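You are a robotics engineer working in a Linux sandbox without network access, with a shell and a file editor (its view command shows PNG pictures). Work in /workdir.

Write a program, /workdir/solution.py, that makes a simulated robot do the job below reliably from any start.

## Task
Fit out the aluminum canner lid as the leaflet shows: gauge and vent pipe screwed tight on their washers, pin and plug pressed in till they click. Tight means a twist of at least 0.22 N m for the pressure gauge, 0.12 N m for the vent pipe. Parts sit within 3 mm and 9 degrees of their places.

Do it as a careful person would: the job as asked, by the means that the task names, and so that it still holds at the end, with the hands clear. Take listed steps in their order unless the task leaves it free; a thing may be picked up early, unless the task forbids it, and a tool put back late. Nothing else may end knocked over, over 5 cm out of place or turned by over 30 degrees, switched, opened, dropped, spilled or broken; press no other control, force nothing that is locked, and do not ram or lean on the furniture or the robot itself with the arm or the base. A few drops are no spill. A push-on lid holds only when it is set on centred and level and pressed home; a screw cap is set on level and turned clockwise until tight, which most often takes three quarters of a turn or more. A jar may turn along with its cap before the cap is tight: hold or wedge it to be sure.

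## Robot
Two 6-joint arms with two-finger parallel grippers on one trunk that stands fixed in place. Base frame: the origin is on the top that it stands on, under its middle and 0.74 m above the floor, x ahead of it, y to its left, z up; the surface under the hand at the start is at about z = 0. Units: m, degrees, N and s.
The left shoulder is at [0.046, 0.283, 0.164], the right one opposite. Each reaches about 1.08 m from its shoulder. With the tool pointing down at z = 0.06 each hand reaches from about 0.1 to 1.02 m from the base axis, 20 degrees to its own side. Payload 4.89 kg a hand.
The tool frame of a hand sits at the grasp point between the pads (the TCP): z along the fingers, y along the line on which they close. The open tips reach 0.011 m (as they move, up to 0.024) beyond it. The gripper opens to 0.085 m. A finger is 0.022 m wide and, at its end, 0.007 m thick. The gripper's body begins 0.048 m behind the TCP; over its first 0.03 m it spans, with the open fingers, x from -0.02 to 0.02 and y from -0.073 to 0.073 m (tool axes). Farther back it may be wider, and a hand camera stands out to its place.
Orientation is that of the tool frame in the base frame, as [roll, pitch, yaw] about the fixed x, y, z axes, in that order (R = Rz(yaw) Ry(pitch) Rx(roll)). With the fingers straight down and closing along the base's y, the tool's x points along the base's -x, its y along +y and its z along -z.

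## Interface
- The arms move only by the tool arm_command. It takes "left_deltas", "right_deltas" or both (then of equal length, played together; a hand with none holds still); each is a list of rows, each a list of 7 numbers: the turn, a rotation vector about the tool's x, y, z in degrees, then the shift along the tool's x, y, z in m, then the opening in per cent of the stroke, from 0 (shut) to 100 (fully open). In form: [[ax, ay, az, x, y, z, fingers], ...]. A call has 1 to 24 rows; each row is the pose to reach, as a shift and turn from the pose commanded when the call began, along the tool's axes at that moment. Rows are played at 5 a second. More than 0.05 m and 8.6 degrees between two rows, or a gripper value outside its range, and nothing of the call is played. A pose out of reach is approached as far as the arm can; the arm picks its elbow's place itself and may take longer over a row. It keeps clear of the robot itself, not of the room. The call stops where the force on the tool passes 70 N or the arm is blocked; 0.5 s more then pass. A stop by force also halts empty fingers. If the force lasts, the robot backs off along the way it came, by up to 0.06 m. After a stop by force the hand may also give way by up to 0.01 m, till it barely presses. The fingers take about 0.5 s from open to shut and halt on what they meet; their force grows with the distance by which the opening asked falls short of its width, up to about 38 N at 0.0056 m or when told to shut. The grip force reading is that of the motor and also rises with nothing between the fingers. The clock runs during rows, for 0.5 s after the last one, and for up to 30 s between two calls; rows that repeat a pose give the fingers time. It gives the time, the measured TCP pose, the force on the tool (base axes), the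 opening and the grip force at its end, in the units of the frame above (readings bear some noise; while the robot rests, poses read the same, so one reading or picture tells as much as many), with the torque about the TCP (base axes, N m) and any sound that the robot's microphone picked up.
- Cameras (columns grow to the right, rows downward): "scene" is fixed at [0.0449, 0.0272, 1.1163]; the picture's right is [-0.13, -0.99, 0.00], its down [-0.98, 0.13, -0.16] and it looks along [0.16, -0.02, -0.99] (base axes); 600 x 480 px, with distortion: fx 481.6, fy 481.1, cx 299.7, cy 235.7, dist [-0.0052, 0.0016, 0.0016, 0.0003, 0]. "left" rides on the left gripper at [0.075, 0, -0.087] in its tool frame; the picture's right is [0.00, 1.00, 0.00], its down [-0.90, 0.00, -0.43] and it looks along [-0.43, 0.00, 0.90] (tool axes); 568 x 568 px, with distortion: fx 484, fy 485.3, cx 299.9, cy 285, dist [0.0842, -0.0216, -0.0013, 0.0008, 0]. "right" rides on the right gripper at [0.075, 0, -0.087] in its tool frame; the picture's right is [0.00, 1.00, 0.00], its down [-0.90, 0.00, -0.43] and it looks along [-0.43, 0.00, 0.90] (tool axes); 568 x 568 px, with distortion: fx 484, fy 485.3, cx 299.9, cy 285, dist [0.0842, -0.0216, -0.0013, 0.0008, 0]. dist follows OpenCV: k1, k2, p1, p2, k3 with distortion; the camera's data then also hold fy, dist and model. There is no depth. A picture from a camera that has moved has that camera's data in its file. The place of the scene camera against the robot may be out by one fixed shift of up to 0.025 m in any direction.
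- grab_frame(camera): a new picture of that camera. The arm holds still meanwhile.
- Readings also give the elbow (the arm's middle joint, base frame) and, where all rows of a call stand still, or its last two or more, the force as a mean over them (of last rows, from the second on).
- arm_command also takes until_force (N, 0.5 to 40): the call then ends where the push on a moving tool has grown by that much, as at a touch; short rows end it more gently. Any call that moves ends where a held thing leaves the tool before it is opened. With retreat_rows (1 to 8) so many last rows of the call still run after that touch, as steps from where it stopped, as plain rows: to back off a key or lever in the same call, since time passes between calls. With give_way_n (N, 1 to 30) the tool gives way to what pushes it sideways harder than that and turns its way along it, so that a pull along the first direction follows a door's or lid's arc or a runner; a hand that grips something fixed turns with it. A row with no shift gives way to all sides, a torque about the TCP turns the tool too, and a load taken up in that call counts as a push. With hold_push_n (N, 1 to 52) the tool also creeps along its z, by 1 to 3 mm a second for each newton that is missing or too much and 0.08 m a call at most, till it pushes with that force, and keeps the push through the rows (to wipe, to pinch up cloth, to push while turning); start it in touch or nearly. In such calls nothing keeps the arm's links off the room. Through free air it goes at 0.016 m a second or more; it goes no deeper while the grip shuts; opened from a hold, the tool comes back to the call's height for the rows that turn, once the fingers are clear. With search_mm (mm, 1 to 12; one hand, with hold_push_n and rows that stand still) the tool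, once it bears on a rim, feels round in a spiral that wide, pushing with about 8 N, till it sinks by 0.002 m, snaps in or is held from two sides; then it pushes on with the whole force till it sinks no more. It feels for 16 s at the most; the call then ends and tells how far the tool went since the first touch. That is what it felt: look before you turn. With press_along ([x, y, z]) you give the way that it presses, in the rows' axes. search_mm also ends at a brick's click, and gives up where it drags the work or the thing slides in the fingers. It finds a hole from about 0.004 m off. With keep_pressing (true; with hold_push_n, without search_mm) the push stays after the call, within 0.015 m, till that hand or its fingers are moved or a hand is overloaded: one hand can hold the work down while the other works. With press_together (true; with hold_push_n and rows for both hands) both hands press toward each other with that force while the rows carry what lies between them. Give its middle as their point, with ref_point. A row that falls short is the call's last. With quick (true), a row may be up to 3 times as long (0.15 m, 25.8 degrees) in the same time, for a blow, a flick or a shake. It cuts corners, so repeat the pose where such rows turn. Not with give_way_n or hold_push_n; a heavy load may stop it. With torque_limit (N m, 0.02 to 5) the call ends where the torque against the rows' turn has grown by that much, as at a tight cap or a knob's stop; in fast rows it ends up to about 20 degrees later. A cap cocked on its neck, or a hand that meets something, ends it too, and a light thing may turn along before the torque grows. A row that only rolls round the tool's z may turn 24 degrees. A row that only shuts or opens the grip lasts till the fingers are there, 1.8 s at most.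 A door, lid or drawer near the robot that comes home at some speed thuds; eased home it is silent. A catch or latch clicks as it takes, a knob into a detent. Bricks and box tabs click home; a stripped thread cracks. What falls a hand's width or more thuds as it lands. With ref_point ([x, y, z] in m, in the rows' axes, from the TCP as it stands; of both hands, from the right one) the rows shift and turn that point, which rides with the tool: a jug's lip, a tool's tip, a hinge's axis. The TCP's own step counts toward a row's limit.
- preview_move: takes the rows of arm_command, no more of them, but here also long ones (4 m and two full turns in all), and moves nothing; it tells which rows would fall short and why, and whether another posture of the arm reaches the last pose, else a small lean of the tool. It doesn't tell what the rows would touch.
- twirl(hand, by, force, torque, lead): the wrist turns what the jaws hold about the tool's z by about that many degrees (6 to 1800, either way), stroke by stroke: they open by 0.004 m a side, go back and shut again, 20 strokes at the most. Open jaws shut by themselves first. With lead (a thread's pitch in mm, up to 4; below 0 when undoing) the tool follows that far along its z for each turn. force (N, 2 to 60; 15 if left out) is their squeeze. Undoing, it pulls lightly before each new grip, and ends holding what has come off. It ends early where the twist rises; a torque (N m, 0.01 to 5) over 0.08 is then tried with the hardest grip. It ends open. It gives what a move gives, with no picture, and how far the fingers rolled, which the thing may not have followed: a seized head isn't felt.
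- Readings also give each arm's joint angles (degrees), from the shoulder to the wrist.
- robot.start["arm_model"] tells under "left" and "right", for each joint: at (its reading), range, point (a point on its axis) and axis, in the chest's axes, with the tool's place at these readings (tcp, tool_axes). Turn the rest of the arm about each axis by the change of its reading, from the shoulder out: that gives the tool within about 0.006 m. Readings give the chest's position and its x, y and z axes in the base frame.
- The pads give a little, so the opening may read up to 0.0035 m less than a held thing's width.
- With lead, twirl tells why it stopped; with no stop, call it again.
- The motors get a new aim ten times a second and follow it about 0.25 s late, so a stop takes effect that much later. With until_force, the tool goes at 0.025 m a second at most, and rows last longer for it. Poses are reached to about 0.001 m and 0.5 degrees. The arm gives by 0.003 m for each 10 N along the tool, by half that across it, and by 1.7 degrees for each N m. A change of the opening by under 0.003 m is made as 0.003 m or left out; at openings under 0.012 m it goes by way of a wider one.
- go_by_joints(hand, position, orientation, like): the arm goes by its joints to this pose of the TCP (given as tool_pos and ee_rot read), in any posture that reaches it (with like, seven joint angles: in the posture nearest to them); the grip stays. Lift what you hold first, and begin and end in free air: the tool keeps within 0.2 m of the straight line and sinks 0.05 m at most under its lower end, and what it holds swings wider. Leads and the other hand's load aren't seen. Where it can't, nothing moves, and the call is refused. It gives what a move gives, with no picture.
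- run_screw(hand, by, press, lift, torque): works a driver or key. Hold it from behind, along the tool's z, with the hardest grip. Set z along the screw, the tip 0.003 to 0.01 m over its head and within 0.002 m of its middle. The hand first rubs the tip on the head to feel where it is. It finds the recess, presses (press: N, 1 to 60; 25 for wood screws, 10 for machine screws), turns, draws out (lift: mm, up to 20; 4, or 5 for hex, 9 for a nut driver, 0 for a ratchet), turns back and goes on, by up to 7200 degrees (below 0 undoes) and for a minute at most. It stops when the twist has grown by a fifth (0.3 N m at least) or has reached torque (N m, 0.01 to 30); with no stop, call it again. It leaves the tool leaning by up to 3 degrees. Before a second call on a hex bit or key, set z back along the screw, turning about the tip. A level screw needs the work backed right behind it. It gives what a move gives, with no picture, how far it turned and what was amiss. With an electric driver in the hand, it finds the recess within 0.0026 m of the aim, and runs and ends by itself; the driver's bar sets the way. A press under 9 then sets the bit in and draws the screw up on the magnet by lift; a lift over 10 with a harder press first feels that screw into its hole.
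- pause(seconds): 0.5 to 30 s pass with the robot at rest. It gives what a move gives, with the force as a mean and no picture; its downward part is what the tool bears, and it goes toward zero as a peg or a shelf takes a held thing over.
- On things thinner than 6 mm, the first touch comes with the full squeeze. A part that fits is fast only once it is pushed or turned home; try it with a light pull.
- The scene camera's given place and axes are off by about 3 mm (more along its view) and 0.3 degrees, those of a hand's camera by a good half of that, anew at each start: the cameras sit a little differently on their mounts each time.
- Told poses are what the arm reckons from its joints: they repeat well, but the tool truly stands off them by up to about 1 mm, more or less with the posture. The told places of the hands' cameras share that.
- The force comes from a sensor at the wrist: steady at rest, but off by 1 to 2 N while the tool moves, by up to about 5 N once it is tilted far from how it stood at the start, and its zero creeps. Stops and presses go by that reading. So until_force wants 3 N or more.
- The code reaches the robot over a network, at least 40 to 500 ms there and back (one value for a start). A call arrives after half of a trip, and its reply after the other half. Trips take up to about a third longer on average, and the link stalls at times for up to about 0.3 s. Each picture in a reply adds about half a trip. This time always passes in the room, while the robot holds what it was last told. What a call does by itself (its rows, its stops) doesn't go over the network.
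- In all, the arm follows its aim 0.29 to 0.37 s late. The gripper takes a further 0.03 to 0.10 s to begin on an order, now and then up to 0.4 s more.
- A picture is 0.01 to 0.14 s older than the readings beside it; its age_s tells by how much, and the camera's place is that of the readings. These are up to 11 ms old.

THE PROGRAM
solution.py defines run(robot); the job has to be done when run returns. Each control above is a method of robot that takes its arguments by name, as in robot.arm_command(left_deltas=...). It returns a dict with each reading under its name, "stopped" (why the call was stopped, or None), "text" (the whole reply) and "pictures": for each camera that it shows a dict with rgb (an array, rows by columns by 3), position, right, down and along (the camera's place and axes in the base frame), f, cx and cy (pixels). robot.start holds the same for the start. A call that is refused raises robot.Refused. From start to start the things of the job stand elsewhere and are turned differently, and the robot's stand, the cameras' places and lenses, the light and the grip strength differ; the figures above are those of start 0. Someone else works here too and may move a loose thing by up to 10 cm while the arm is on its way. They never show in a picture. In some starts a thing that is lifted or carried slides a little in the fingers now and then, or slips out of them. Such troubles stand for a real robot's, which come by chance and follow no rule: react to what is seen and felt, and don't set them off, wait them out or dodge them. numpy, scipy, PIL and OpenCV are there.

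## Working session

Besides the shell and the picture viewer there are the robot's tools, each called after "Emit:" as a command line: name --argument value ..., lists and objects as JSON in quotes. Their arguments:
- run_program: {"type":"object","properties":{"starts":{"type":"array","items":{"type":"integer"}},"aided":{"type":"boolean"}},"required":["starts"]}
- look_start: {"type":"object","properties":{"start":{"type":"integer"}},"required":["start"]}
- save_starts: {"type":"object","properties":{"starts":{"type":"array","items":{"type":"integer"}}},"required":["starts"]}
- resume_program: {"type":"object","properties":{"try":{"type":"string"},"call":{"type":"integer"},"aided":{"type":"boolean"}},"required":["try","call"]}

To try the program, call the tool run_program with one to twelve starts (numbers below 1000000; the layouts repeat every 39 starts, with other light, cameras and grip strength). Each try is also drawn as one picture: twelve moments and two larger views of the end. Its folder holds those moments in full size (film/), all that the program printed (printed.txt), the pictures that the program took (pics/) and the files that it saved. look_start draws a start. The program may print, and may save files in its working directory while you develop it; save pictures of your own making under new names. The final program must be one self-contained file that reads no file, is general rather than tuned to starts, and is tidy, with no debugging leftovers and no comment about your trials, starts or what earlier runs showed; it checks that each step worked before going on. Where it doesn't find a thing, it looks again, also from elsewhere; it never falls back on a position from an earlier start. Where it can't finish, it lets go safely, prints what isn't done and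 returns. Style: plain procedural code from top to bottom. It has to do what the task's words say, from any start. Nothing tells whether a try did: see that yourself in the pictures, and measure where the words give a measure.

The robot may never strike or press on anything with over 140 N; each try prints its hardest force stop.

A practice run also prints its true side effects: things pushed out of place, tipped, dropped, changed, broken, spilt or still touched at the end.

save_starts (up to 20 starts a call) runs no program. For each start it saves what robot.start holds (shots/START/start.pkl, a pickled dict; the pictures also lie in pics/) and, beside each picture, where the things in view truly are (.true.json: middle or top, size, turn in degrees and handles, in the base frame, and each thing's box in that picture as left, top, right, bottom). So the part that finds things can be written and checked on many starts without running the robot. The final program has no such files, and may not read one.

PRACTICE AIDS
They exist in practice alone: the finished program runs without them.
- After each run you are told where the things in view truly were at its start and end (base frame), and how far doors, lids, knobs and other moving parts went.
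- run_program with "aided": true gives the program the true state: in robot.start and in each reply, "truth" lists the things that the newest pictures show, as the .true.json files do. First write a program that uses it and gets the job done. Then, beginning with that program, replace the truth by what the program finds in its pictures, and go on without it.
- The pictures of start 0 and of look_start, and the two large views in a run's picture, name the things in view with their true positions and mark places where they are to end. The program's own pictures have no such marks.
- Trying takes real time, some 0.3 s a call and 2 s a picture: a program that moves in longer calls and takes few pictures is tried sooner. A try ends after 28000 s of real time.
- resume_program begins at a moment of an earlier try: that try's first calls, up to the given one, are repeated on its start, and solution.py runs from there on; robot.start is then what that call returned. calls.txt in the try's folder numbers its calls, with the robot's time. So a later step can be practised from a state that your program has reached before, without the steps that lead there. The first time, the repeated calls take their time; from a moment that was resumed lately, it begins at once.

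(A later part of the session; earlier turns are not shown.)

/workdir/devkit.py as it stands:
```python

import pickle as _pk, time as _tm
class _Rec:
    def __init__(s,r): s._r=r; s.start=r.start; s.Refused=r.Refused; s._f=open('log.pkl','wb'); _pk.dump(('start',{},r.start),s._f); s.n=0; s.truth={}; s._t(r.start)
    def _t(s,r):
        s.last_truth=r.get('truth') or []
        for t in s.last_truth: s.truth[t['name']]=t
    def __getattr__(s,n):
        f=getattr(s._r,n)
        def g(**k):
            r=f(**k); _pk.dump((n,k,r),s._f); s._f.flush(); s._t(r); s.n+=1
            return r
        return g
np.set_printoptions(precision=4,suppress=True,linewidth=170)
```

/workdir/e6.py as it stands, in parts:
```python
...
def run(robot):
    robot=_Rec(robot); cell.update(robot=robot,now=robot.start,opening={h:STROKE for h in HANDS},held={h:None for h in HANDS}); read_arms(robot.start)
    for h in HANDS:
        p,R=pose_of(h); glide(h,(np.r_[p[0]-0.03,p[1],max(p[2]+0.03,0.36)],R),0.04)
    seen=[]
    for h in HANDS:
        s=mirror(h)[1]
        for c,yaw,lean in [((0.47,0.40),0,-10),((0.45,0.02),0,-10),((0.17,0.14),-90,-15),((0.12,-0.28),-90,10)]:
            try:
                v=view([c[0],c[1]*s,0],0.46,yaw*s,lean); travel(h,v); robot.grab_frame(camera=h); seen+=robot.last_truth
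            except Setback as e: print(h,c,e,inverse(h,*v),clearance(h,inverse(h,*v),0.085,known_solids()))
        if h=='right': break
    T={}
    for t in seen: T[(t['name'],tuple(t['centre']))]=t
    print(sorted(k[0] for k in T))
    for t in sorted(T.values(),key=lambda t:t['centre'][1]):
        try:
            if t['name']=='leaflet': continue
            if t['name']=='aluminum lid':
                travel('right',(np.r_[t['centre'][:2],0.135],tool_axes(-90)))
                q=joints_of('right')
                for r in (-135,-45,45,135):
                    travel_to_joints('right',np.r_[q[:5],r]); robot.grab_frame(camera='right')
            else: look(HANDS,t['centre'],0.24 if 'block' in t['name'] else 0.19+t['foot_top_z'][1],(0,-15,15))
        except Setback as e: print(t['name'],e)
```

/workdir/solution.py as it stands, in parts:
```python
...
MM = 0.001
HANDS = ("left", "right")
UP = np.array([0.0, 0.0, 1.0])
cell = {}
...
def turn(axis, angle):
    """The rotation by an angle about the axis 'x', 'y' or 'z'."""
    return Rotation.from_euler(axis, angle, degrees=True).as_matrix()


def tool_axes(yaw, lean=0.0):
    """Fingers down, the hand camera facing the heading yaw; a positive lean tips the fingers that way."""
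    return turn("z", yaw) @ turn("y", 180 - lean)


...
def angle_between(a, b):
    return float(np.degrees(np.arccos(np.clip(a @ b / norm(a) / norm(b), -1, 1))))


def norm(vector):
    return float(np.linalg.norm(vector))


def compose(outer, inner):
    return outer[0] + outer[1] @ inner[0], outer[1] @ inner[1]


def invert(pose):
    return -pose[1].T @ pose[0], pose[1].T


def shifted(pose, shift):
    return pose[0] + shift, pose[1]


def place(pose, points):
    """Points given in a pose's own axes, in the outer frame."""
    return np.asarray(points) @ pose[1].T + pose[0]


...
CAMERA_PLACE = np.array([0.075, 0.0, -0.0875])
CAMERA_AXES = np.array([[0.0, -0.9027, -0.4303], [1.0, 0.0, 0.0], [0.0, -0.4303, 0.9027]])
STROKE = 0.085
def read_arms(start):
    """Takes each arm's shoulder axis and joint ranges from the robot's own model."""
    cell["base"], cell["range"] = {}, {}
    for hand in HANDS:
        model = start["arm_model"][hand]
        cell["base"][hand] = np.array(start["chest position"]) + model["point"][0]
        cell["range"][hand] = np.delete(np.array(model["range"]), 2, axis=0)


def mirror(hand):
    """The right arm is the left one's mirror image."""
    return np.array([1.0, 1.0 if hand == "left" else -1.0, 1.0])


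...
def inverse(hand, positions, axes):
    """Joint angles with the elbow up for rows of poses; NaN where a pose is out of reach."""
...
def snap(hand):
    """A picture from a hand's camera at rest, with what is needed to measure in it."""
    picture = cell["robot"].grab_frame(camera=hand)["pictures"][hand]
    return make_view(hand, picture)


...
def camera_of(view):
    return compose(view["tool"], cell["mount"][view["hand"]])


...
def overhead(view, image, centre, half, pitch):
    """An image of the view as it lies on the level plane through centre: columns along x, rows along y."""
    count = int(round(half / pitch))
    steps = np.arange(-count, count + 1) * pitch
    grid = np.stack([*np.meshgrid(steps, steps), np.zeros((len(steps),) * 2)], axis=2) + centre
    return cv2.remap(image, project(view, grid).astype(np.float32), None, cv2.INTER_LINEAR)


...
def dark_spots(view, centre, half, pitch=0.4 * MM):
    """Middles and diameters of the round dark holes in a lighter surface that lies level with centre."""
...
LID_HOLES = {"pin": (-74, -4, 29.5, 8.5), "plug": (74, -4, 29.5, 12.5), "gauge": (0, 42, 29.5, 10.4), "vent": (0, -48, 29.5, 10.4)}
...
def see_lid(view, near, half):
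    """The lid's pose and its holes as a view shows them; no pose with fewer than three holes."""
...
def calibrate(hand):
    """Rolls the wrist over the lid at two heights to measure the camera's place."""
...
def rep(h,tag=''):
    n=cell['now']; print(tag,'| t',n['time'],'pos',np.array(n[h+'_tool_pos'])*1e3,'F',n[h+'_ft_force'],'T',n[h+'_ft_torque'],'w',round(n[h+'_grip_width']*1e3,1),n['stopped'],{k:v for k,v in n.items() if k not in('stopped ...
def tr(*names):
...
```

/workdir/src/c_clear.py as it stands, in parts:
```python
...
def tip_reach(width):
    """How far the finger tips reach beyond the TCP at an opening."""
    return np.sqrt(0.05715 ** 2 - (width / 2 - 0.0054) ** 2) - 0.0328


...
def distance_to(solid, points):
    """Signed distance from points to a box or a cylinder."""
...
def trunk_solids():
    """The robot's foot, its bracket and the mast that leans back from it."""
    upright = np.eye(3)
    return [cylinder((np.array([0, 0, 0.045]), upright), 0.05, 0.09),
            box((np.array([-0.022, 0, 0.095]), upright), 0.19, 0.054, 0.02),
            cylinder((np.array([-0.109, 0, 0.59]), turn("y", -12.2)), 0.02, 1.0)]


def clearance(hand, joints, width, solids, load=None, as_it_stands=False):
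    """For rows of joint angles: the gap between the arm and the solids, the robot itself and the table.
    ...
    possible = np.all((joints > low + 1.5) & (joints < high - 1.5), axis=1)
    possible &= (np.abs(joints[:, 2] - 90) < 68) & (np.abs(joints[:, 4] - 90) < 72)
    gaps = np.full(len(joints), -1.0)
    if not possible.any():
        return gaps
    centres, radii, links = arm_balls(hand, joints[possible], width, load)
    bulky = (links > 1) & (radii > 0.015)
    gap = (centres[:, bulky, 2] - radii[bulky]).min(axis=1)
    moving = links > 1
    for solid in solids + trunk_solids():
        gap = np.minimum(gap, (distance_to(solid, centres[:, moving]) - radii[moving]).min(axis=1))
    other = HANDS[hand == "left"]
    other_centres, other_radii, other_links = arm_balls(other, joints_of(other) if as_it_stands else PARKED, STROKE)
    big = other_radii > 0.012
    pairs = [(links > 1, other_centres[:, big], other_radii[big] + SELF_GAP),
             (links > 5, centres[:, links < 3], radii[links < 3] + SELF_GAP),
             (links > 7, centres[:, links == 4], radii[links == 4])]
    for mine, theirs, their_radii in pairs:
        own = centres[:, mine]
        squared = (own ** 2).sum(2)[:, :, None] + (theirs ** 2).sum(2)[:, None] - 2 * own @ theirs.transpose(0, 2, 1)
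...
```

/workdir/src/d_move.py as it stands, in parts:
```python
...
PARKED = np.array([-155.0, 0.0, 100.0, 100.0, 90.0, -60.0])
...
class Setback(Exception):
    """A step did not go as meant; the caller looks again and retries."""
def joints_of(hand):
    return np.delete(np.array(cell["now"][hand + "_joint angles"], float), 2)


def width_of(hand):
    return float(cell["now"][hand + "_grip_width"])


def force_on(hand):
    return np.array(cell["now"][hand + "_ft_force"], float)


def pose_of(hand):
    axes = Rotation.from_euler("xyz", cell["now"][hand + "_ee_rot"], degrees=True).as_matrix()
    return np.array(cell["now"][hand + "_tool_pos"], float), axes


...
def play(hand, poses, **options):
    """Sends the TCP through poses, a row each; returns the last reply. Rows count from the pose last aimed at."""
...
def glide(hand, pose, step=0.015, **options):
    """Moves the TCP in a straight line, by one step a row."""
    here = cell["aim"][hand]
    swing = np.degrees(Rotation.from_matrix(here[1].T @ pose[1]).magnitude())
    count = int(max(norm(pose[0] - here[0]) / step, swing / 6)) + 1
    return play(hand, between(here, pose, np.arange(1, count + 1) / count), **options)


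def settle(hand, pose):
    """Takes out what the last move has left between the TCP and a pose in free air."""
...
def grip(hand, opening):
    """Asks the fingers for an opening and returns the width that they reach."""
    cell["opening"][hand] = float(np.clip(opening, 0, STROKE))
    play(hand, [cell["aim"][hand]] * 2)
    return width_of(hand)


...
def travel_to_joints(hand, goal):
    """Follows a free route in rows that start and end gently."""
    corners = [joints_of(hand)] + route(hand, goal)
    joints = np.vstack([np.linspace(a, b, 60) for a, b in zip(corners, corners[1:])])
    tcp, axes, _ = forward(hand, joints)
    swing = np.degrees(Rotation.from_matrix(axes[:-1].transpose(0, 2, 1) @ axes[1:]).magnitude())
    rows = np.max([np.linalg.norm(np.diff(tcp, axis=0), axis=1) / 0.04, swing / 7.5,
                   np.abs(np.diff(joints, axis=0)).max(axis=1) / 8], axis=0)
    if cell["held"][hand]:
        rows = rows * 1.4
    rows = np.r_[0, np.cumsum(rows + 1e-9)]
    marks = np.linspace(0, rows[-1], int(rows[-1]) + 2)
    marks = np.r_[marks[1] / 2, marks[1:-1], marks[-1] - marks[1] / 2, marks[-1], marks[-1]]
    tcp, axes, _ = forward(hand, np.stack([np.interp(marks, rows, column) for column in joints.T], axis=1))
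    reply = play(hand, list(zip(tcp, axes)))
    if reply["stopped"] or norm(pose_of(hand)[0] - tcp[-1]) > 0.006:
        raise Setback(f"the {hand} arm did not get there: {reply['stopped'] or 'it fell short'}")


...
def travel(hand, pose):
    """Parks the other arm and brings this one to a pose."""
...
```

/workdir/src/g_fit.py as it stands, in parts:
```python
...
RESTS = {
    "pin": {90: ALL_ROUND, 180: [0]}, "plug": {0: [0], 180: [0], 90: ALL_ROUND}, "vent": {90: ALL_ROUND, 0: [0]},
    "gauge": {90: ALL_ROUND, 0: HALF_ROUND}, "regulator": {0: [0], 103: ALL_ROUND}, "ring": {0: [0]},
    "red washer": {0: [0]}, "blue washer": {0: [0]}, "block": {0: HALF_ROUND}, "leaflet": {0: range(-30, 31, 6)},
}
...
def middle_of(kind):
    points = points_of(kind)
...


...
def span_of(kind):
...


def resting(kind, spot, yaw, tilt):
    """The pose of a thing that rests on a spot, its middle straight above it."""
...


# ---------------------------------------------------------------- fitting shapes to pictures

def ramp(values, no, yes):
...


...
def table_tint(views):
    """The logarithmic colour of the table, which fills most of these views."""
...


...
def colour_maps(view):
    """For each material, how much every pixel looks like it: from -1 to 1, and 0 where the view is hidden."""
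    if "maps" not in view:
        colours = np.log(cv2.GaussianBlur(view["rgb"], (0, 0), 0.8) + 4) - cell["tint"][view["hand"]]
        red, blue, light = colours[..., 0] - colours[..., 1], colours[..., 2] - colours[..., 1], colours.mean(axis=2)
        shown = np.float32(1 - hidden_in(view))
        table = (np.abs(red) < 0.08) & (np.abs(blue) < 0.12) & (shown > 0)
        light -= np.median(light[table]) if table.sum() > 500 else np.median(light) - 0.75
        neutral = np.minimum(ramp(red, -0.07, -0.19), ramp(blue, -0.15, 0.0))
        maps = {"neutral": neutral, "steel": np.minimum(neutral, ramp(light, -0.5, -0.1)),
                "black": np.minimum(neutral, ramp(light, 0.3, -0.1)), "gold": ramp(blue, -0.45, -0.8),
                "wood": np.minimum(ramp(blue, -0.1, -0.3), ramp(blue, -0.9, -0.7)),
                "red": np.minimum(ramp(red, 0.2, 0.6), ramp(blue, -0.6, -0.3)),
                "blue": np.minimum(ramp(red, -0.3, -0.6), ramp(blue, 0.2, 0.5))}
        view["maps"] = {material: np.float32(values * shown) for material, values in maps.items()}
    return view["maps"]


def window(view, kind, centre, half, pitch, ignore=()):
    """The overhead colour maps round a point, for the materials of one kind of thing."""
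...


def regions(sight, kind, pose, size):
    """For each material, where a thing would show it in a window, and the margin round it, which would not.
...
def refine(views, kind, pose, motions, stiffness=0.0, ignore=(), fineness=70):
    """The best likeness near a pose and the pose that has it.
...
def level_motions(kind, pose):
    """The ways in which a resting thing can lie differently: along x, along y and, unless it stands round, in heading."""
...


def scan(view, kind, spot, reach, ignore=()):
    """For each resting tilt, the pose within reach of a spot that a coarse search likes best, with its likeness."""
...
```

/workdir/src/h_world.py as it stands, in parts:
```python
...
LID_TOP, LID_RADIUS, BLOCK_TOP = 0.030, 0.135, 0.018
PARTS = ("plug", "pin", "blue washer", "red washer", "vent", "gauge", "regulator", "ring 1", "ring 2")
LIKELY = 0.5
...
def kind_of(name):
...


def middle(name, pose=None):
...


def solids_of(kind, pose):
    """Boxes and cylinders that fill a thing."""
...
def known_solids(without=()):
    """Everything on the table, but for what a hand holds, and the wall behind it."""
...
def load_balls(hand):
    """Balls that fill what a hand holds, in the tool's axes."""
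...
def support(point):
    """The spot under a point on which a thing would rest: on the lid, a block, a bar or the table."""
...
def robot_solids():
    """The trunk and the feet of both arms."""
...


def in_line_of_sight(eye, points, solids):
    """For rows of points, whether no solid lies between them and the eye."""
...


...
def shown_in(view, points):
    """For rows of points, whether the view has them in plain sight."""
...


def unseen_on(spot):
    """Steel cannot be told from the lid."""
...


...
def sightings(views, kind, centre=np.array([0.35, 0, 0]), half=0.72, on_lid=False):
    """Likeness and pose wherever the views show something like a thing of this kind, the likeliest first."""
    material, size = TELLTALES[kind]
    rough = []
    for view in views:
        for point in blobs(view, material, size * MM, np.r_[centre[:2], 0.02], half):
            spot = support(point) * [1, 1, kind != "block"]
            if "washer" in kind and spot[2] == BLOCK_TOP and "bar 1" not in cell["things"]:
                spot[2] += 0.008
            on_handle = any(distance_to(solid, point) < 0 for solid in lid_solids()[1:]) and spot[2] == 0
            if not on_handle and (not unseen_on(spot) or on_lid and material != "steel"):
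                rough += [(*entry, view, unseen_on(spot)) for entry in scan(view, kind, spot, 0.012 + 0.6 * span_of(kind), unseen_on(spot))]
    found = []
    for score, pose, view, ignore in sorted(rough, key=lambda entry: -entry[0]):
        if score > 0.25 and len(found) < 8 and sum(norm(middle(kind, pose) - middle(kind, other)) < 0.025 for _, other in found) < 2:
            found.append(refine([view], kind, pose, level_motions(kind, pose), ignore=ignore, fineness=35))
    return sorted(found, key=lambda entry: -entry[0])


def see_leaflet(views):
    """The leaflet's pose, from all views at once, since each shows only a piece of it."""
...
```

```bash
cd /workdir; python3 - <<'E'
s=open('src/g_fit.py').read()
s=s.replace('''"blue": np.minimum(ramp(red, -0.3, -0.6), ramp(blue, 0.2, 0.5))}''','''"blue": ramp(blue - red, 0.55, 0.95)}''')
open('src/g_fit.py','w').write(s)
s=open('src/h_world.py').read()
s=s.replace('''scan(view, kind, spot, 0.012 + 0.6 * span_of(kind), unseen_on(spot))]''','''scan(view, kind, spot, reach, unseen_on(spot))]''')
s=s.replace('''    rough = []
    for view in views:
        for point in blobs''','''    rough, reach = [], 0.06 if kind == "ring" else 0.012 + 0.6 * span_of(kind)
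    for view in views:
        for point in blobs''')
open('src/h_world.py','w').write(s)
s=open('src/c_clear.py').read()
s=s.replace('''    moving = links > 1
    for solid in solids + trunk_solids():
        gap = np.minimum(gap, (distance_to(solid, centres[:, moving]) - radii[moving]).min(axis=1))
''','''    moving, padded = links > 1, radii + 0.005 * (radii > 0.008)
    for solid in solids + trunk_solids():
        gap = np.minimum(gap, (distance_to(solid, centres[:, moving]) - padded[moving]).min(axis=1))
''')
open('src/c_clear.py','w').write(s)
s=open('src/d_move.py').read()
s=s.replace('''    if cell["held"][hand]:''','''    if load_balls(hand) is not None:''')
open('src/d_move.py','w').write(s)
E
cat > src/i_look.py <<'E'


# ---------------------------------------------------------------- looking round

# Survey views for the left hand (mirrored for the right one): the point looked at, heading and lean.
SURVEYS = ([((0.47, 0.40), 0, -10), ((0.45, 0.02), 0, -10), ((0.17, 0.14), -90, -15), ((0.12, -0.28), -90, 10)],
           [((0.36, 0.52), 60, -15), ((0.62, 0.30), -40, 0), ((0.30, -0.12), -60, -25), ((0.03, -0.2), -120, 10),
            ((0.22, -0.48), -90, 25)])


def viewing_pose(point, distance, yaw, lean):
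    """The tool pose that has a point in the middle of the hand camera's picture."""
    axes = tool_axes(yaw, lean)
    return point - axes @ (CAMERA_PLACE + distance * CAMERA_AXES[:, 2]), axes


def survey_views(plan):
    views = []
    for hand in sorted(HANDS, key=lambda hand: np.abs(joints_of(hand) - PARKED).max() < 5):
        cell["opening"][hand] = STROKE
        for (x, y), yaw, lean in plan:
            side = mirror(hand)[1]
            try:
                travel(hand, viewing_pose(np.array([x, y * side, 0]), 0.46, yaw * side, lean))
                views.append(snap(hand))
            except Setback as trouble:
                print("Skipped a view:", trouble)
    return views


def look_at(point, earlier=(), distance=0.2, hands=HANDS, without=()):
    """A close view of a point, from well aside of the earlier ones."""
    poses = [viewing_pose(point, distance, yaw, lean) for lean in (0, -12, 12, -25, 25, 38) for yaw in range(0, 360, 15)]
    eyes = np.array([place(pose, CAMERA_PLACE) for pose in poses])
    solids, best = known_solids(), (np.inf, None, None)
    costs = np.array([angle_between(pose[1][:, 2], -UP) / 25 for pose in poses])
    blinds = known_solids(without) + robot_solids()
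    costs += [4 * (not in_line_of_sight(eye, point + 0.1 * (eye - point), blinds)[0]) for eye in eyes]
    for view in earlier:
        costs += [max(0, 46 - angle_between(eye - point, camera_of(view)[0] - point)) / 8 for eye in eyes]
    for hand in hands:
        joints = inverse(hand, *map(np.array, zip(*poses)))
        free = clearance(hand, joints, STROKE, solids, load_balls(hand)) > 0.008
        total = np.where(free, costs + np.abs(joints - joints_of(hand)).max(axis=1) / 150, np.inf)
        best = min(best, (total.min(), hand, poses[total.argmin()]), key=lambda entry: entry[0])
    if best[1] is None:
        raise Setback("there is no way to look there")
    if load_balls(best[1]) is None:
        cell["opening"][best[1]] = STROKE
    travel(best[1], best[2])
    return snap(best[1])


def set_lid(pose):
    """Notes where the lid is, and with it the parts on it."""
    cell["lid"] = pose
    for name, seat in cell["fitted"].items():
        cell["things"][name] = compose(pose, seat)


def taken(kind, pose, name):
    """Whether a sighting is of something else that is known."""
    others = [solid for other, where in cell["things"].items() if other != name and other in PARTS and other != cell["held"]
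              for solid in solids_of(kind_of(other), where)]
    return any(distance_to(solid, middle(kind, pose)) < 0.003 for solid in others)


def note_parts(views, names, **where):
    """Gives each of these parts the likeliest sighting that no other thing accounts for."""
    found = [(score - 0.15 * bool(unseen_on(support(pose[0]))), kind, pose) for kind in sorted({kind_of(name) for name in names})
             for score, pose in sightings(views, kind, **where)]
    for name in names:
        cell["things"].pop(name, None)
    for score, kind, pose in sorted(found, key=lambda entry: -entry[0]):
        wanted = [name for name in names if kind_of(name) == kind and name not in cell["things"]]
        doubted = any(other == kind and norm(point - middle(kind, pose)) < 0.02 for other, point in cell["false"])
        if wanted and score > 0.45 and not doubted and not taken(kind, pose, wanted[0]):
            cell["things"][wanted[0]] = pose


def note_furniture(views):
    """Finds the leaflet and the lid."""
    score, pose = see_leaflet(views)
    if score * len(views) > 0.6:
        cell["things"]["leaflet"] = pose
    lids = [see_lid(view, np.array([0.35, 0]), 0.33) for view in views]
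    pose, marks = max(lids, key=lambda entry: len(entry[1]), default=(None, {}))
    if pose:
        set_lid(pose)


def note_blocks(views):
    """Finds the blocks and the holes in them, as points on each block with their diameters."""
    found = []
    for score, pose in sightings(views, "block"):
        if score > 0.45 and all(norm(pose[0] - other[0]) > 0.055 for other in found):
            found.append(pose)
    for name in [name for name in cell["things"] if kind_of(name) in ("block", "bar")]:
        del cell["things"][name]
    cell["holes"] = []
    for name, pose in zip(("block 1", "block 2"), found):
        cell["things"][name] = pose
        spots = [(place(invert(pose), point), size) for view in views if shown_in(view, pose[0] + BLOCK_TOP * UP)[0]
                 for point, size in dark_spots(view, pose[0] + BLOCK_TOP * UP, 0.1) if size > 0.008]
        spots = [(point, size) for point, size in spots if abs(point[0]) < 0.075 and abs(point[1]) < 0.02]
        while spots:
            same = [spot for spot in spots if norm(spot[0] - spots[0][0]) < 0.008]
            spots = [spot for spot in spots if norm(spot[0] - same[0][0]) >= 0.008]
            cell["holes"].append((name, np.mean([spot[0] for spot in same], axis=0), np.median([spot[1] for spot in same])))


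def note_bars():
    """A washer that lies above a block has a bar under it, across the block."""
    for number, washer in (("1", "blue washer"), ("2", "red washer")):
        pose = cell["things"].get(washer)
        for name, block in list(cell["things"].items()):
            if pose and kind_of(name) == "block" and washer not in cell["fitted"]:
                along, across, _ = place(invert(block), pose[0])
                if abs(along) < 0.085 and abs(across) < 0.03:
                    cell["things"]["bar " + number] = place(block, [along, 0, BLOCK_TOP]), block[1]


def take_stock(views):
    """Finds everything that is not yet on the lid."""
    note_blocks(views)
    note_parts(views, [name for name in PARTS if name not in cell["fitted"]], on_lid=True)
    note_bars()


def inspect(name, point):
    """Looks at a point from two sides; the likeness and pose of the part there."""
    kind, spot = kind_of(name), support(point)
    ignore, views = unseen_on(spot), [look_at(point, without=[name])]
    rough = scan(views[0], kind, spot, 0.025, ignore)
    if max([score for score, _ in rough], default=0) < 0.3:
        return 0.0, None
    views.append(look_at(point, views, without=[name]))
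    missing = [other for other in PARTS if other not in cell["things"]]
    if missing:
        note_parts(views, missing, centre=point, half=0.1)
    score, pose = max((refine(views, kind, pose, level_motions(kind, pose), ignore=ignore) for _, pose in rough), key=lambda entry: entry[0])
    axes = pose[1].T if kind == "gauge" else np.array([np.cross(UP, pose[1][:, 2]), UP])
    tipping = np.vstack([np.eye(6)[:3], np.c_[0 * axes, axes * 0.1 / span_of(kind)]])
    loose_score, loose = refine(views, kind, pose, tipping, 2e-4, ignore)
    print('  inspect', name, round(score,2), round(loose_score,2), middle(name,pose), (middle(name,loose)-middle(name,pose))*1e3, round(angle_between(pose[1][:,2],UP)), round(angle_between(pose[1][:,2],loose[1][:,2]),1))
    return (loose_score, loose) if loose_score > score + 0.05 else (score, pose)


def locate(name):
    """Finds a loose part exactly: where it was last seen, or else after looking all round again."""
    for attempt in range(5):
        if name in cell["things"]:
            point = middle(name)
            score, pose = inspect(name, point)
            if score > LIKELY:
                cell["things"][name] = pose
                return
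            cell["false"] += [(kind_of(name), point)] * (attempt > 0)
        views = survey_views(SURVEYS[0] + SURVEYS[1] * (attempt > 0))
        note_furniture(views)
        take_stock(views)
    raise Setback(f"the {name} is not to be found")
E
cat > src/j_hands.py <<'E'


# ---------------------------------------------------------------- planning grasps

# Where the pads meet a part: the ends of that line in mm, and the part's width there.
GRIPS = {"pin": ((0, 0, 0), (0, 0, 11), 17), "plug": ((0, 0, 0), (0, 0, 8), 22), "vent": ((0, 0, 0), (0, 0, 11), 20),
         "gauge": ((0, -10, 43), (0, 10, 43), 54), "regulator": ((0, 0, 10), (0, 0, 27), 19.5), "ring": ((0, 0, 1), (0, 0, 9), 40),
         "red washer": ((0, 0, 0), (0, 0, 3), 26), "blue washer": ((0, 0, 0), (0, 0, 3), 20)}
# The diameters in mm of the blocks' holes in which a part stands upright.
SOCKETS = {"pin": (8.8, 12.5), "vent": (10.6, 12.8), "gauge": (10.6, 12.8)}
PAD_HALF_WIDTH = 0.011
HOVER = 0.06


def backed(pose, distance):
    """A tool pose drawn back along the fingers."""
    return shifted(pose, -distance * pose[1][:, 2])


def floor_under(pose, height):
    """A level in the base frame, as an upward direction and a height in a part's own axes."""
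    return pose[1][2], height - pose[0][2]


def hold_on(kind, axes, floors):
    """How good the best grip with these tool axes is, and its tool pose on the part; the tips stay above the floors."""
    first, last, width = (np.array(value) * MM for value in GRIPS[kind])
    line = (np.linspace(first, last, 7) - (first + last) / 2) @ axes
    across, depth = (grid.ravel() for grid in np.meshgrid(np.arange(-10, 10.1, 0.5) * MM, np.arange(-4, 16, 0.25) * MM))
    cover = np.minimum(PAD_HALF_WIDTH - np.abs(line[:, :1] - across), depth - line[:, 2:])
    worth = np.clip(cover / (0.1 * width + 0.002) + 0.3, 0, 1.3).mean(axis=0) - np.abs(across) - 0.5 * depth
    tips = (first + last) / 2 + np.outer(across, axes[:, 0]) + np.outer(depth, axes[:, 2])
    for up, lowest in floors:
        worth[tips @ up - PAD_HALF_WIDTH * abs(axes[:, 0] @ up) - (width / 2 + 0.007) * abs(axes[:, 1] @ up) < lowest] = -1
    best = worth.argmax()
    return worth[best], (tips[best] - tip_reach(width) * axes[:, 2], axes)


def ease_of(hand, tools, opening, spot, without=()):
    """For tool poses over a spot: how freely the hand gets there and away, or -inf where it does not."""
    solids = [(shifted(pose, -0.004 * UP), half) if distance_to((pose, half), spot - MM * UP) < 0 else (pose, half)
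              for pose, half in known_solids(without)]
    positions, axes = map(np.array, zip(*tools))
    joints = inverse(hand, positions, axes)
    gaps = clearance(hand, joints, opening, solids)
    for back, up in ((0.012, 0), (0.03, 0), (HOVER, 0), (0, 0.02), (0, HOVER)):
        free = gaps > MM
        if free.any():
            way = inverse(hand, positions[free] - back * axes[free, :, 2] + up * UP, axes[free])
            gaps[free] = np.minimum(gaps[free], clearance(hand, way, opening, solids))
    strain = np.sum(((joints[:, [2, 4, 5]] - [100, 90, 0]) / [110, 120, 400]) ** 2, axis=1)
    return np.where(gaps > MM, 150 * np.minimum(gaps, 0.008) - strain, -np.inf)


def grasps(name, pose, goal, drop=0.0):
    """The ways to take a part so that it can be set down like the goal pose, the best first.

    Each is its worth, the hand, the tool's pose on the part as it lies and as the goal has it, and the opening.
    Without a goal, the grip must be straight from above.
    """
    kind, width = kind_of(name), GRIPS[kind_of(name)][2] * MM
    gap = 0.4 * MM if "washer" in kind else 1.5 * MM
    spot, holds = support(middle(name, pose)), []
    for pitch in range(-170, 181, 10) if goal else [0]:
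        canonical = tool_axes(90, pitch)
        if goal and (goal[1] @ canonical)[2, 2] > -0.3:
            continue
        last_floor = floor_under(goal, support(middle(name, goal))[2] + gap - drop) if goal else (UP, gap)
        for spin in (0, 180) if kind == "gauge" else range(0, 360, 15):
            about = np.zeros(3), turn("z", spin)
            turned = compose(pose, about)
            axes = turned[1] @ canonical
            if abs(axes[2, 1]) < (0.2 if kind == "gauge" else 0.135) and axes[2, 2] < -0.3:
                worth, hold = hold_on(kind, canonical, [floor_under(turned, spot[2] + gap), last_floor])
                holds += [(worth - 0.6 * (1 + axes[2, 2]), compose(about, hold), hold)] * (worth > 0.3)
    found = []
    cell["things"][name], known = pose, cell["things"].get(name)
    for hand, play_each_side in itertools.product(HANDS, (0.006, 0.003) if holds else ()):
        opening = width + 2 * play_each_side
        ease = ease_of(hand, [compose(pose, hold[1]) for hold in holds], opening, spot)
        found += [(worth + free, hand, now, later, opening) for (worth, now, later), free in zip(holds, ease) if free > -np.inf]
    cell["things"][name] = known
    return sorted(found, key=lambda entry: -entry[0])


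def best_setting(name, hand, hold, goals):
    """Of the goal poses for a part, the one that a hand with this hold reaches most freely, and how freely."""
    opening = GRIPS[kind_of(name)][2] * MM + 0.01
    ease = ease_of(hand, [shifted(compose(goal, hold), 0.004 * UP) for goal in goals], opening, support(goals[0][0]), [name])
    return ease.max(), goals[ease.argmax()]


def plan_transfer(name, pose, goals, drop=0.0):
    """A grasp and a goal that go together, or None."""
    best, settings = (-np.inf, None), {}
    for grasp in grasps(name, pose, goals[0], drop):
        key = grasp[1], grasp[3][1].tobytes()
        if key not in settings and len(settings) < 8:
            settings[key] = best_setting(name, grasp[1], grasp[3], goals)
            best = max(best, (grasp[0] + settings[key][0], (grasp, settings[key][1])), key=lambda entry: entry[0])
    return best[1]


def free_spots(name, count=3):
    """Open places on the table, well within reach."""
    grid = np.array([(x, y, 0.0) for x in np.arange(0.25, 0.62, 0.025) for y in np.arange(-0.5, 0.51, 0.025)])
    solids = known_solids([name]) + robot_solids()
    room = np.min([distance_to(solid, grid + 0.012 * UP) for solid in solids], axis=0)
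    aside = np.linalg.norm(grid - middle(name), axis=1)
    worth, spots = np.minimum(room, 0.11) - 0.04 * aside - 0.15 * np.abs(grid[:, 0] - 0.42), []
    for _ in range(count):
        spots.append(grid[worth.argmax()])
        worth[np.linalg.norm(grid - spots[-1], axis=1) < 0.12] = -1
    return spots


def upright_goals(name):
    """Poses in which a part can be left standing: in a block's hole if it needs one, or else on the table."""
    kind, yaws = kind_of(name), range(0, 360, 15)
    if kind not in SOCKETS:
        return [resting(kind, spot, yaw, 0) for spot in free_spots(name) for yaw in yaws]
    holes = [place(cell["things"][block], point) for block, point, size in cell["holes"] if SOCKETS[kind][0] < size / MM < SOCKETS[kind][1]]
    others = [solid for other in PARTS if other != name and other in cell["things"] for solid in solids_of(kind_of(other), cell["things"][other])]
    holes = [hole for hole in holes if all(distance_to(solid, hole + 0.005 * UP) > 0.015 for solid in others)]
    return [(hole, turn("z", yaw)) for hole in holes for yaw in yaws]


def next_transfer(name):
    """The move that brings a part nearer to standing upright where it can be taken from above."""
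    kind, pose = kind_of(name), cell["things"][name]
    goals, drop = upright_goals(name), 0.0055 * (kind in SOCKETS)
    if not goals:
        raise Setback(f"there is no hole to stand the {name} in")
    plan = plan_transfer(name, pose, goals, drop)
    lying = [tilt for tilt in RESTS[kind] if 45 < tilt < 135]
    for spot, tilt, yaw in itertools.product(free_spots(name), lying + [-tilt for tilt in lying], range(0, 360, 45)):
        if plan:
            break
        staged = resting(kind, spot, yaw, tilt)
        plan = plan_transfer(name, pose, [staged])
        plan = plan if plan and plan_transfer(name, staged, goals, drop) else None
    if not plan:
        raise Setback(f"the {name} cannot be reached")
    return plan


# ---------------------------------------------------------------- taking and putting down

def pick(name, grasp):
    """Takes a part, after a last look at it from just above."""
    _, hand, hold, later, opening = grasp
    kind, pose = kind_of(name), cell["things"][name]
    width = GRIPS[kind][2] * MM
    cell["opening"][hand] = opening
    travel(hand, backed(compose(pose, hold), HOVER))
    score, seen = refine([snap(hand)], kind, pose, level_motions(kind, pose), ignore=unseen_on(support(pose[0])))
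    print('  pick', name, hand, round(score,2), (middle(name, seen) - middle(name))*1e3, 'lean', round(angle_between(compose(pose, hold)[1][:,2],-UP)), 'open', opening, 'worth', round(grasp[0],2))
    if score < 0.4 or norm(middle(name, seen) - middle(name)) > 0.005:
        raise Setback(f"the {name} is no longer where it was")
    cell["things"][name], tool = seen, compose(seen, hold)
    glide(hand, backed(tool, 0.03))
    if glide(hand, tool, until_force=6)["stopped"]:
        raise Setback(f"the fingers met something beside the {name}")
    settle(hand, tool)
    reached = grip(hand, width - (0.0015 if "washer" in kind else 0.009))
    rep(hand, '  gripped')
    if not width - 0.005 < reached < width + 0.003:
        raise Setback(f"the fingers missed the {name}")
    cell.update({"held": name, "holder": hand, "in hand": invert(later), "grip width": reached})
    if glide(hand, shifted(tool, HOVER * UP), 0.01)["stopped"]:
        raise Setback(f"the {name} did not come up")


def check_hold(view):
    """Measures how the part sits in the fingers now, as it may have slid."""
    name, hand = cell["held"], cell["holder"]
    kind, tool = kind_of(name), view["tool"]
    pose = compose(tool, cell["in hand"])
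    motions = np.array([np.r_[tool[1][:, 0], 0, 0, 0], np.r_[tool[1][:, 2], 0, 0, 0], np.r_[0, 0, 0, tool[1][:, 1] * 2]])
    ignore = () if kind in ("ring", "gauge") else ("steel",)
    score, seen = refine([view], kind, pose, motions, 1e-3, ignore)
    moved = compose(invert(tool), seen)
    print('  hold', name, round(score,2), (middle(name,moved)-middle(name,cell["in hand"]))*1e3, Rotation.from_matrix(moved[1]@cell["in hand"][1].T).as_rotvec(degrees=True), round(width_of(hand)*1e3,1))
    dbg(view,kind,seen)


def let_go(hand):
    """Opens the fingers and draws the hand back."""
    name, tool = cell["held"], pose_of(hand)
    if name:
        cell["things"][name] = compose(tool, cell["in hand"])
    grip(hand, width_of(hand) + 0.011)
    cell["held"] = None
    glide(hand, backed(cell["aim"][hand], HOVER), 0.01)


def set_down(goal):
    """Puts the held part on the table, or into a block's hole."""
    name, hand = cell["held"], cell["holder"]
    in_hole = support(goal[0])[2] > 0
    travel(hand, shifted(backed(compose(goal, invert(cell["in hand"])), HOVER), 0.012 * UP))
    view = snap(hand)
    check_hold(view)
    if in_hole:
        spots = [point for point, size in dark_spots(view, goal[0], 0.025) if size > 0.007 and norm(point - goal[0]) < 0.008]
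        print('  hole', [(p-goal[0])*1e3 for p in spots])
        if not spots:
            raise Setback("the block's hole is not where it was")
        goal = spots[0], goal[1]
    tool = compose(goal, invert(cell["in hand"]))
    lowest = place(tool, [(x, 0, tip_reach(width_of(hand))) for x in (-PAD_HALF_WIDTH, PAD_HALF_WIDTH)])[:, 2].min()
    tool = shifted(tool, max(0, support(goal[0])[2] + 1.2 * MM - lowest) * UP)
    above = shifted(compose(goal, invert(cell["in hand"])), 0.017 * UP)
    glide(hand, above)
    settle(hand, above)
    glide(hand, tool, 0.002, until_force=4)
    rep(hand, '  set'); print('   short', (pose_of(hand)[0]-tool[0])*1e3)
    let_go(hand)
    cell["things"][name] = goal


def fetch(name):
    """Ends with a part held upright, straight from above; on the way it may be turned and put down again."""
    for _ in range(5):
        locate(name)
        pose = cell["things"][name]
        straight = grasps(name, pose, None) if pose[1][2, 2] > 0.98 else []
        if straight:
            return pick(name, straight[0])
        grasp, goal = next_transfer(name)
        pick(name, grasp)
        set_down(goal)
    raise Setback(f"the {name} will not stand upright")
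E
cat > x0.py <<'E'
def TR(n): return cell['robot'].truth[n]
def rep(h,tag=''):
    n=cell['now']; print(tag,'| #',cell['robot'].n,'t',n['time'],'pos',np.array(n[h+'_tool_pos'])*1e3,'F',n[h+'_ft_force'],'T',n[h+'_ft_torque'],'w',round(n[h+'_grip_width']*1e3,1),n['stopped'],{k:v for k,v in n.items() if k not in('stopped','text','time','truth','pictures','chest position','chest axes') and not k.startswith(('left_','right_','stopped')) and 'joints allow' not in k})
def tr(*names):
    for t in cell['robot'].last_truth:
        if t['name'] in names: print('   TRUE',t['name'],t['centre'],'yaw',t['yaw'],'tilt',t['tilt'],t['foot_top_z'])
def site(n,z): return place(cell['lid'],[LID_HOLES[n][0]*MM,LID_HOLES[n][1]*MM,z])
def dbg(view,kind,pose,size=240):
    c=place(pose,middle_of(kind)); half=max(0.03,1.6*span_of(kind)); pitch=half/(size//2)
    im=overhead(view,view['rgb'],c,half,pitch)[...,::-1].clip(0,255).astype(np.uint8).copy()
    for (m,a,b),col in zip(regions(window(view,kind,c,half,pitch),kind,pose,len(im)),[(0,255,0),(255,0,255)]):
        im[(a>0)&(cv2.erode(a,np.ones((3,3)))==0)&((np.indices(a.shape).sum(0)//3)%2==0)]=col
    cv2.imwrite(f"d{cell['robot'].n:03d}_{kind.split()[0]}.png",im)
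def checkpoint(tag):
    h=cell.get('holder') or 'right'; play(h,[cell['aim'][h]])
    _pk.dump({k:v for k,v in cell.items() if k not in('robot','now')},open(f"state_{cell['robot'].n+cell.get('n0',0)}.pkl",'wb')); print('CHECKPOINT',tag,cell['robot'].n+cell.get('n0',0))
def setup(robot):
    robot=_Rec(robot); cell.update(robot=robot,now=robot.start)
    np.set_printoptions(precision=3)
    if 'STATE' in globals():
        import base64; cell.update(_pk.loads(base64.b64decode(STATE))); cell['n0']=N0; return robot
    cell.update(opening={h:STROKE for h in HANDS},held=None,holder=None,things={},fitted={},false=[],lid=None,aim={h:pose_of(h) for h in HANDS},mount={h:(CAMERA_PLACE,CAMERA_AXES) for h in HANDS})
    read_arms(robot.start)
    for h in HANDS:
        p,R=pose_of(h); glide(h,(np.r_[p[0]-0.03,p[1],max(p[2]+0.03,0.36)],R),0.04)
    views=survey_views(SURVEYS[0])
    cell['tint']={h:table_tint([v for v in views if v['hand']==h]) for h in HANDS}
    note_furniture(views)
    for h in HANDS[::-1]: calibrate(h)
    take_stock(views)
    print({k:np.round(middle(k),3).tolist() for k in cell['things']}); print([(b,np.round(p*1e3,1).tolist(),round(d*1e3,1)) for b,p,d in cell['holes']])
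    checkpoint('surveyed')
    return robot
E
cat > mk.sh <<'E'
#!/bin/bash
# mk.sh script [rundir call]
cd /workdir; cat src/*.py devkit.py x0.py > solution.py
if [ -n "$2" ]; then echo "STATE='$(base64 -w0 $2/state_$3.pkl)'; N0=$3" >> solution.py; fi
cat $1 >> solution.py
E
cat > x1.py <<'E'
def run(robot):
    robot=setup(robot)
    for n in ('pin',):
        fetch(n); checkpoint(n)
E
./mk.sh x1.py
```

```text
(no output)
```

Emit:
run_program --starts '[1]' --aided true

```text
start 1: the program crashed; ended at 165 s after 65 calls; force stops 0; side effects: none; picture: runs/014_start1/film.png
truly, at the start (base frame, m): aluminum lid middle [0.347, -0.029, 0.016], turned 171.0 degrees; red washer middle [0.347, -0.312, 0.028], turned -61.0 degrees; blue washer middle [0.301, -0.337, 0.028], turned -61.0 degrees; weight regulator middle [0.212, -0.232, 0.024], turned 7.0 degrees; weight ring middle [0.176, 0.26, 0.005], turned -41.0 degrees; weight ring middle [0.538, 0.336, 0.005], turned -38.0 degrees; pressure gauge middle [0.284, 0.3, 0.012], turned -19.0 degrees; vent pipe middle [0.51, 0.206, 0.009], turned -30.0 degrees; lock pin middle [0.463, 0.196, 0.009], turned -65.0 degrees; safety plug middle [0.328, -0.471, 0.01], turned -159.0 degrees; leaflet middle [0.68, -0.051, 0.133], turned -85.0 degrees; fitting block middle [0.34, 0.2, 0.009], turned -90.0 degrees
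truly, at the end (base frame, m): aluminum lid middle [0.347, -0.029, 0.016], turned 171.0 degrees; red washer middle [0.347, -0.312, 0.028], turned -61.0 degrees; blue washer middle [0.301, -0.337, 0.028], turned -61.0 degrees; weight regulator middle [0.212, -0.232, 0.024], turned 7.0 degrees; weight ring middle [0.538, 0.336, 0.005], turned -38.0 degrees; vent pipe middle [0.51, 0.206, 0.009], turned -30.0 degrees; lock pin middle [0.463, 0.196, 0.009], turned -65.0 degrees; safety plug middle [0.328, -0.471, 0.01], turned -159.0 degrees; fitting block middle [0.34, 0.2, 0.009], turned -90.0 degrees; leaflet middle [0.68, -0.051, 0.133], turned -85.0 degrees
{'leaflet': [0.624, -0.055, 0.05], 'block 1': [0.341, 0.2, 0.009], 'block 2': [0.302, -0.336, 0.009], 'ring 1': [0.538, 0.336, 0.005], 'gauge': [0.284, 0.3, 0.012], 'plug': [0.328, -0.472, 0.01], 'pin': [0.463, 0.197, 0.008], 'ring 2': [0.176, 0.261, 0.005], 'red washer': [0.347, -0.312, 0.028], 'blue washer': [0.302, -0.336, 0.028], 'regulator': [0.212, -0.231, 0.024], 'vent': [0.509, 0.205, 0.009], 'bar 1': [0.302, -0.336, 0.022], 'bar 2': [0.347, -0.311, 0.022]}
[('block 1', [-11.8, 0.6, 18.0], np.float64(11.3)), ('block 1', [48.5, -0.6, 18.0], np.float64(11.2)), ('block 1', [-61.5, 1.6, 18.0], np.float64(9.3)), ('block 2', [-56.5, 0.2, 18.0], np.float64(13.2))]
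CHECKPOINT surveyed 61
  inspect pin 0.87 0.89 [0.463 0.196 0.008] [ 0.111  0.016 -0.932] 90 2.3
Traceback (most recent call last):
  File "solution.py", line 1332, in run
    fetch(n); checkpoint(n)
    ~~~~~^^^
  File "solution.py", line 1278, in fetch
    grasp, goal = next_transfer(name)
                  ~~~~~~~~~~~~~^^^^^^
  File "solution.py", line 1182, in next_transfer
    plan = plan_transfer(name, pose, goals, drop)
  File "solution.py", line 1144, in plan_transfer
    for grasp in grasps(name, pose, goals[0], drop):
                 ~~~~~~^^^^^^^^^^^^^^^^^^^^^^^^^^^^
  File "solution.py", line 1123, in grasps
    holds += [(worth - 0.6 * (1 + axes[2, 2]), compose(about, hold), hold)] * (worth > 0.3)
             ~~~~~~~~~~~~~~~~~~~~~~~~~~~~~~~~~~~~~~~~~~~~~~~~~~~~~~~~~~~~~~~^~~~~~~~~~~~~~~
TypeError: can't multiply sequence by non-int of type 'numpy.bool'
```

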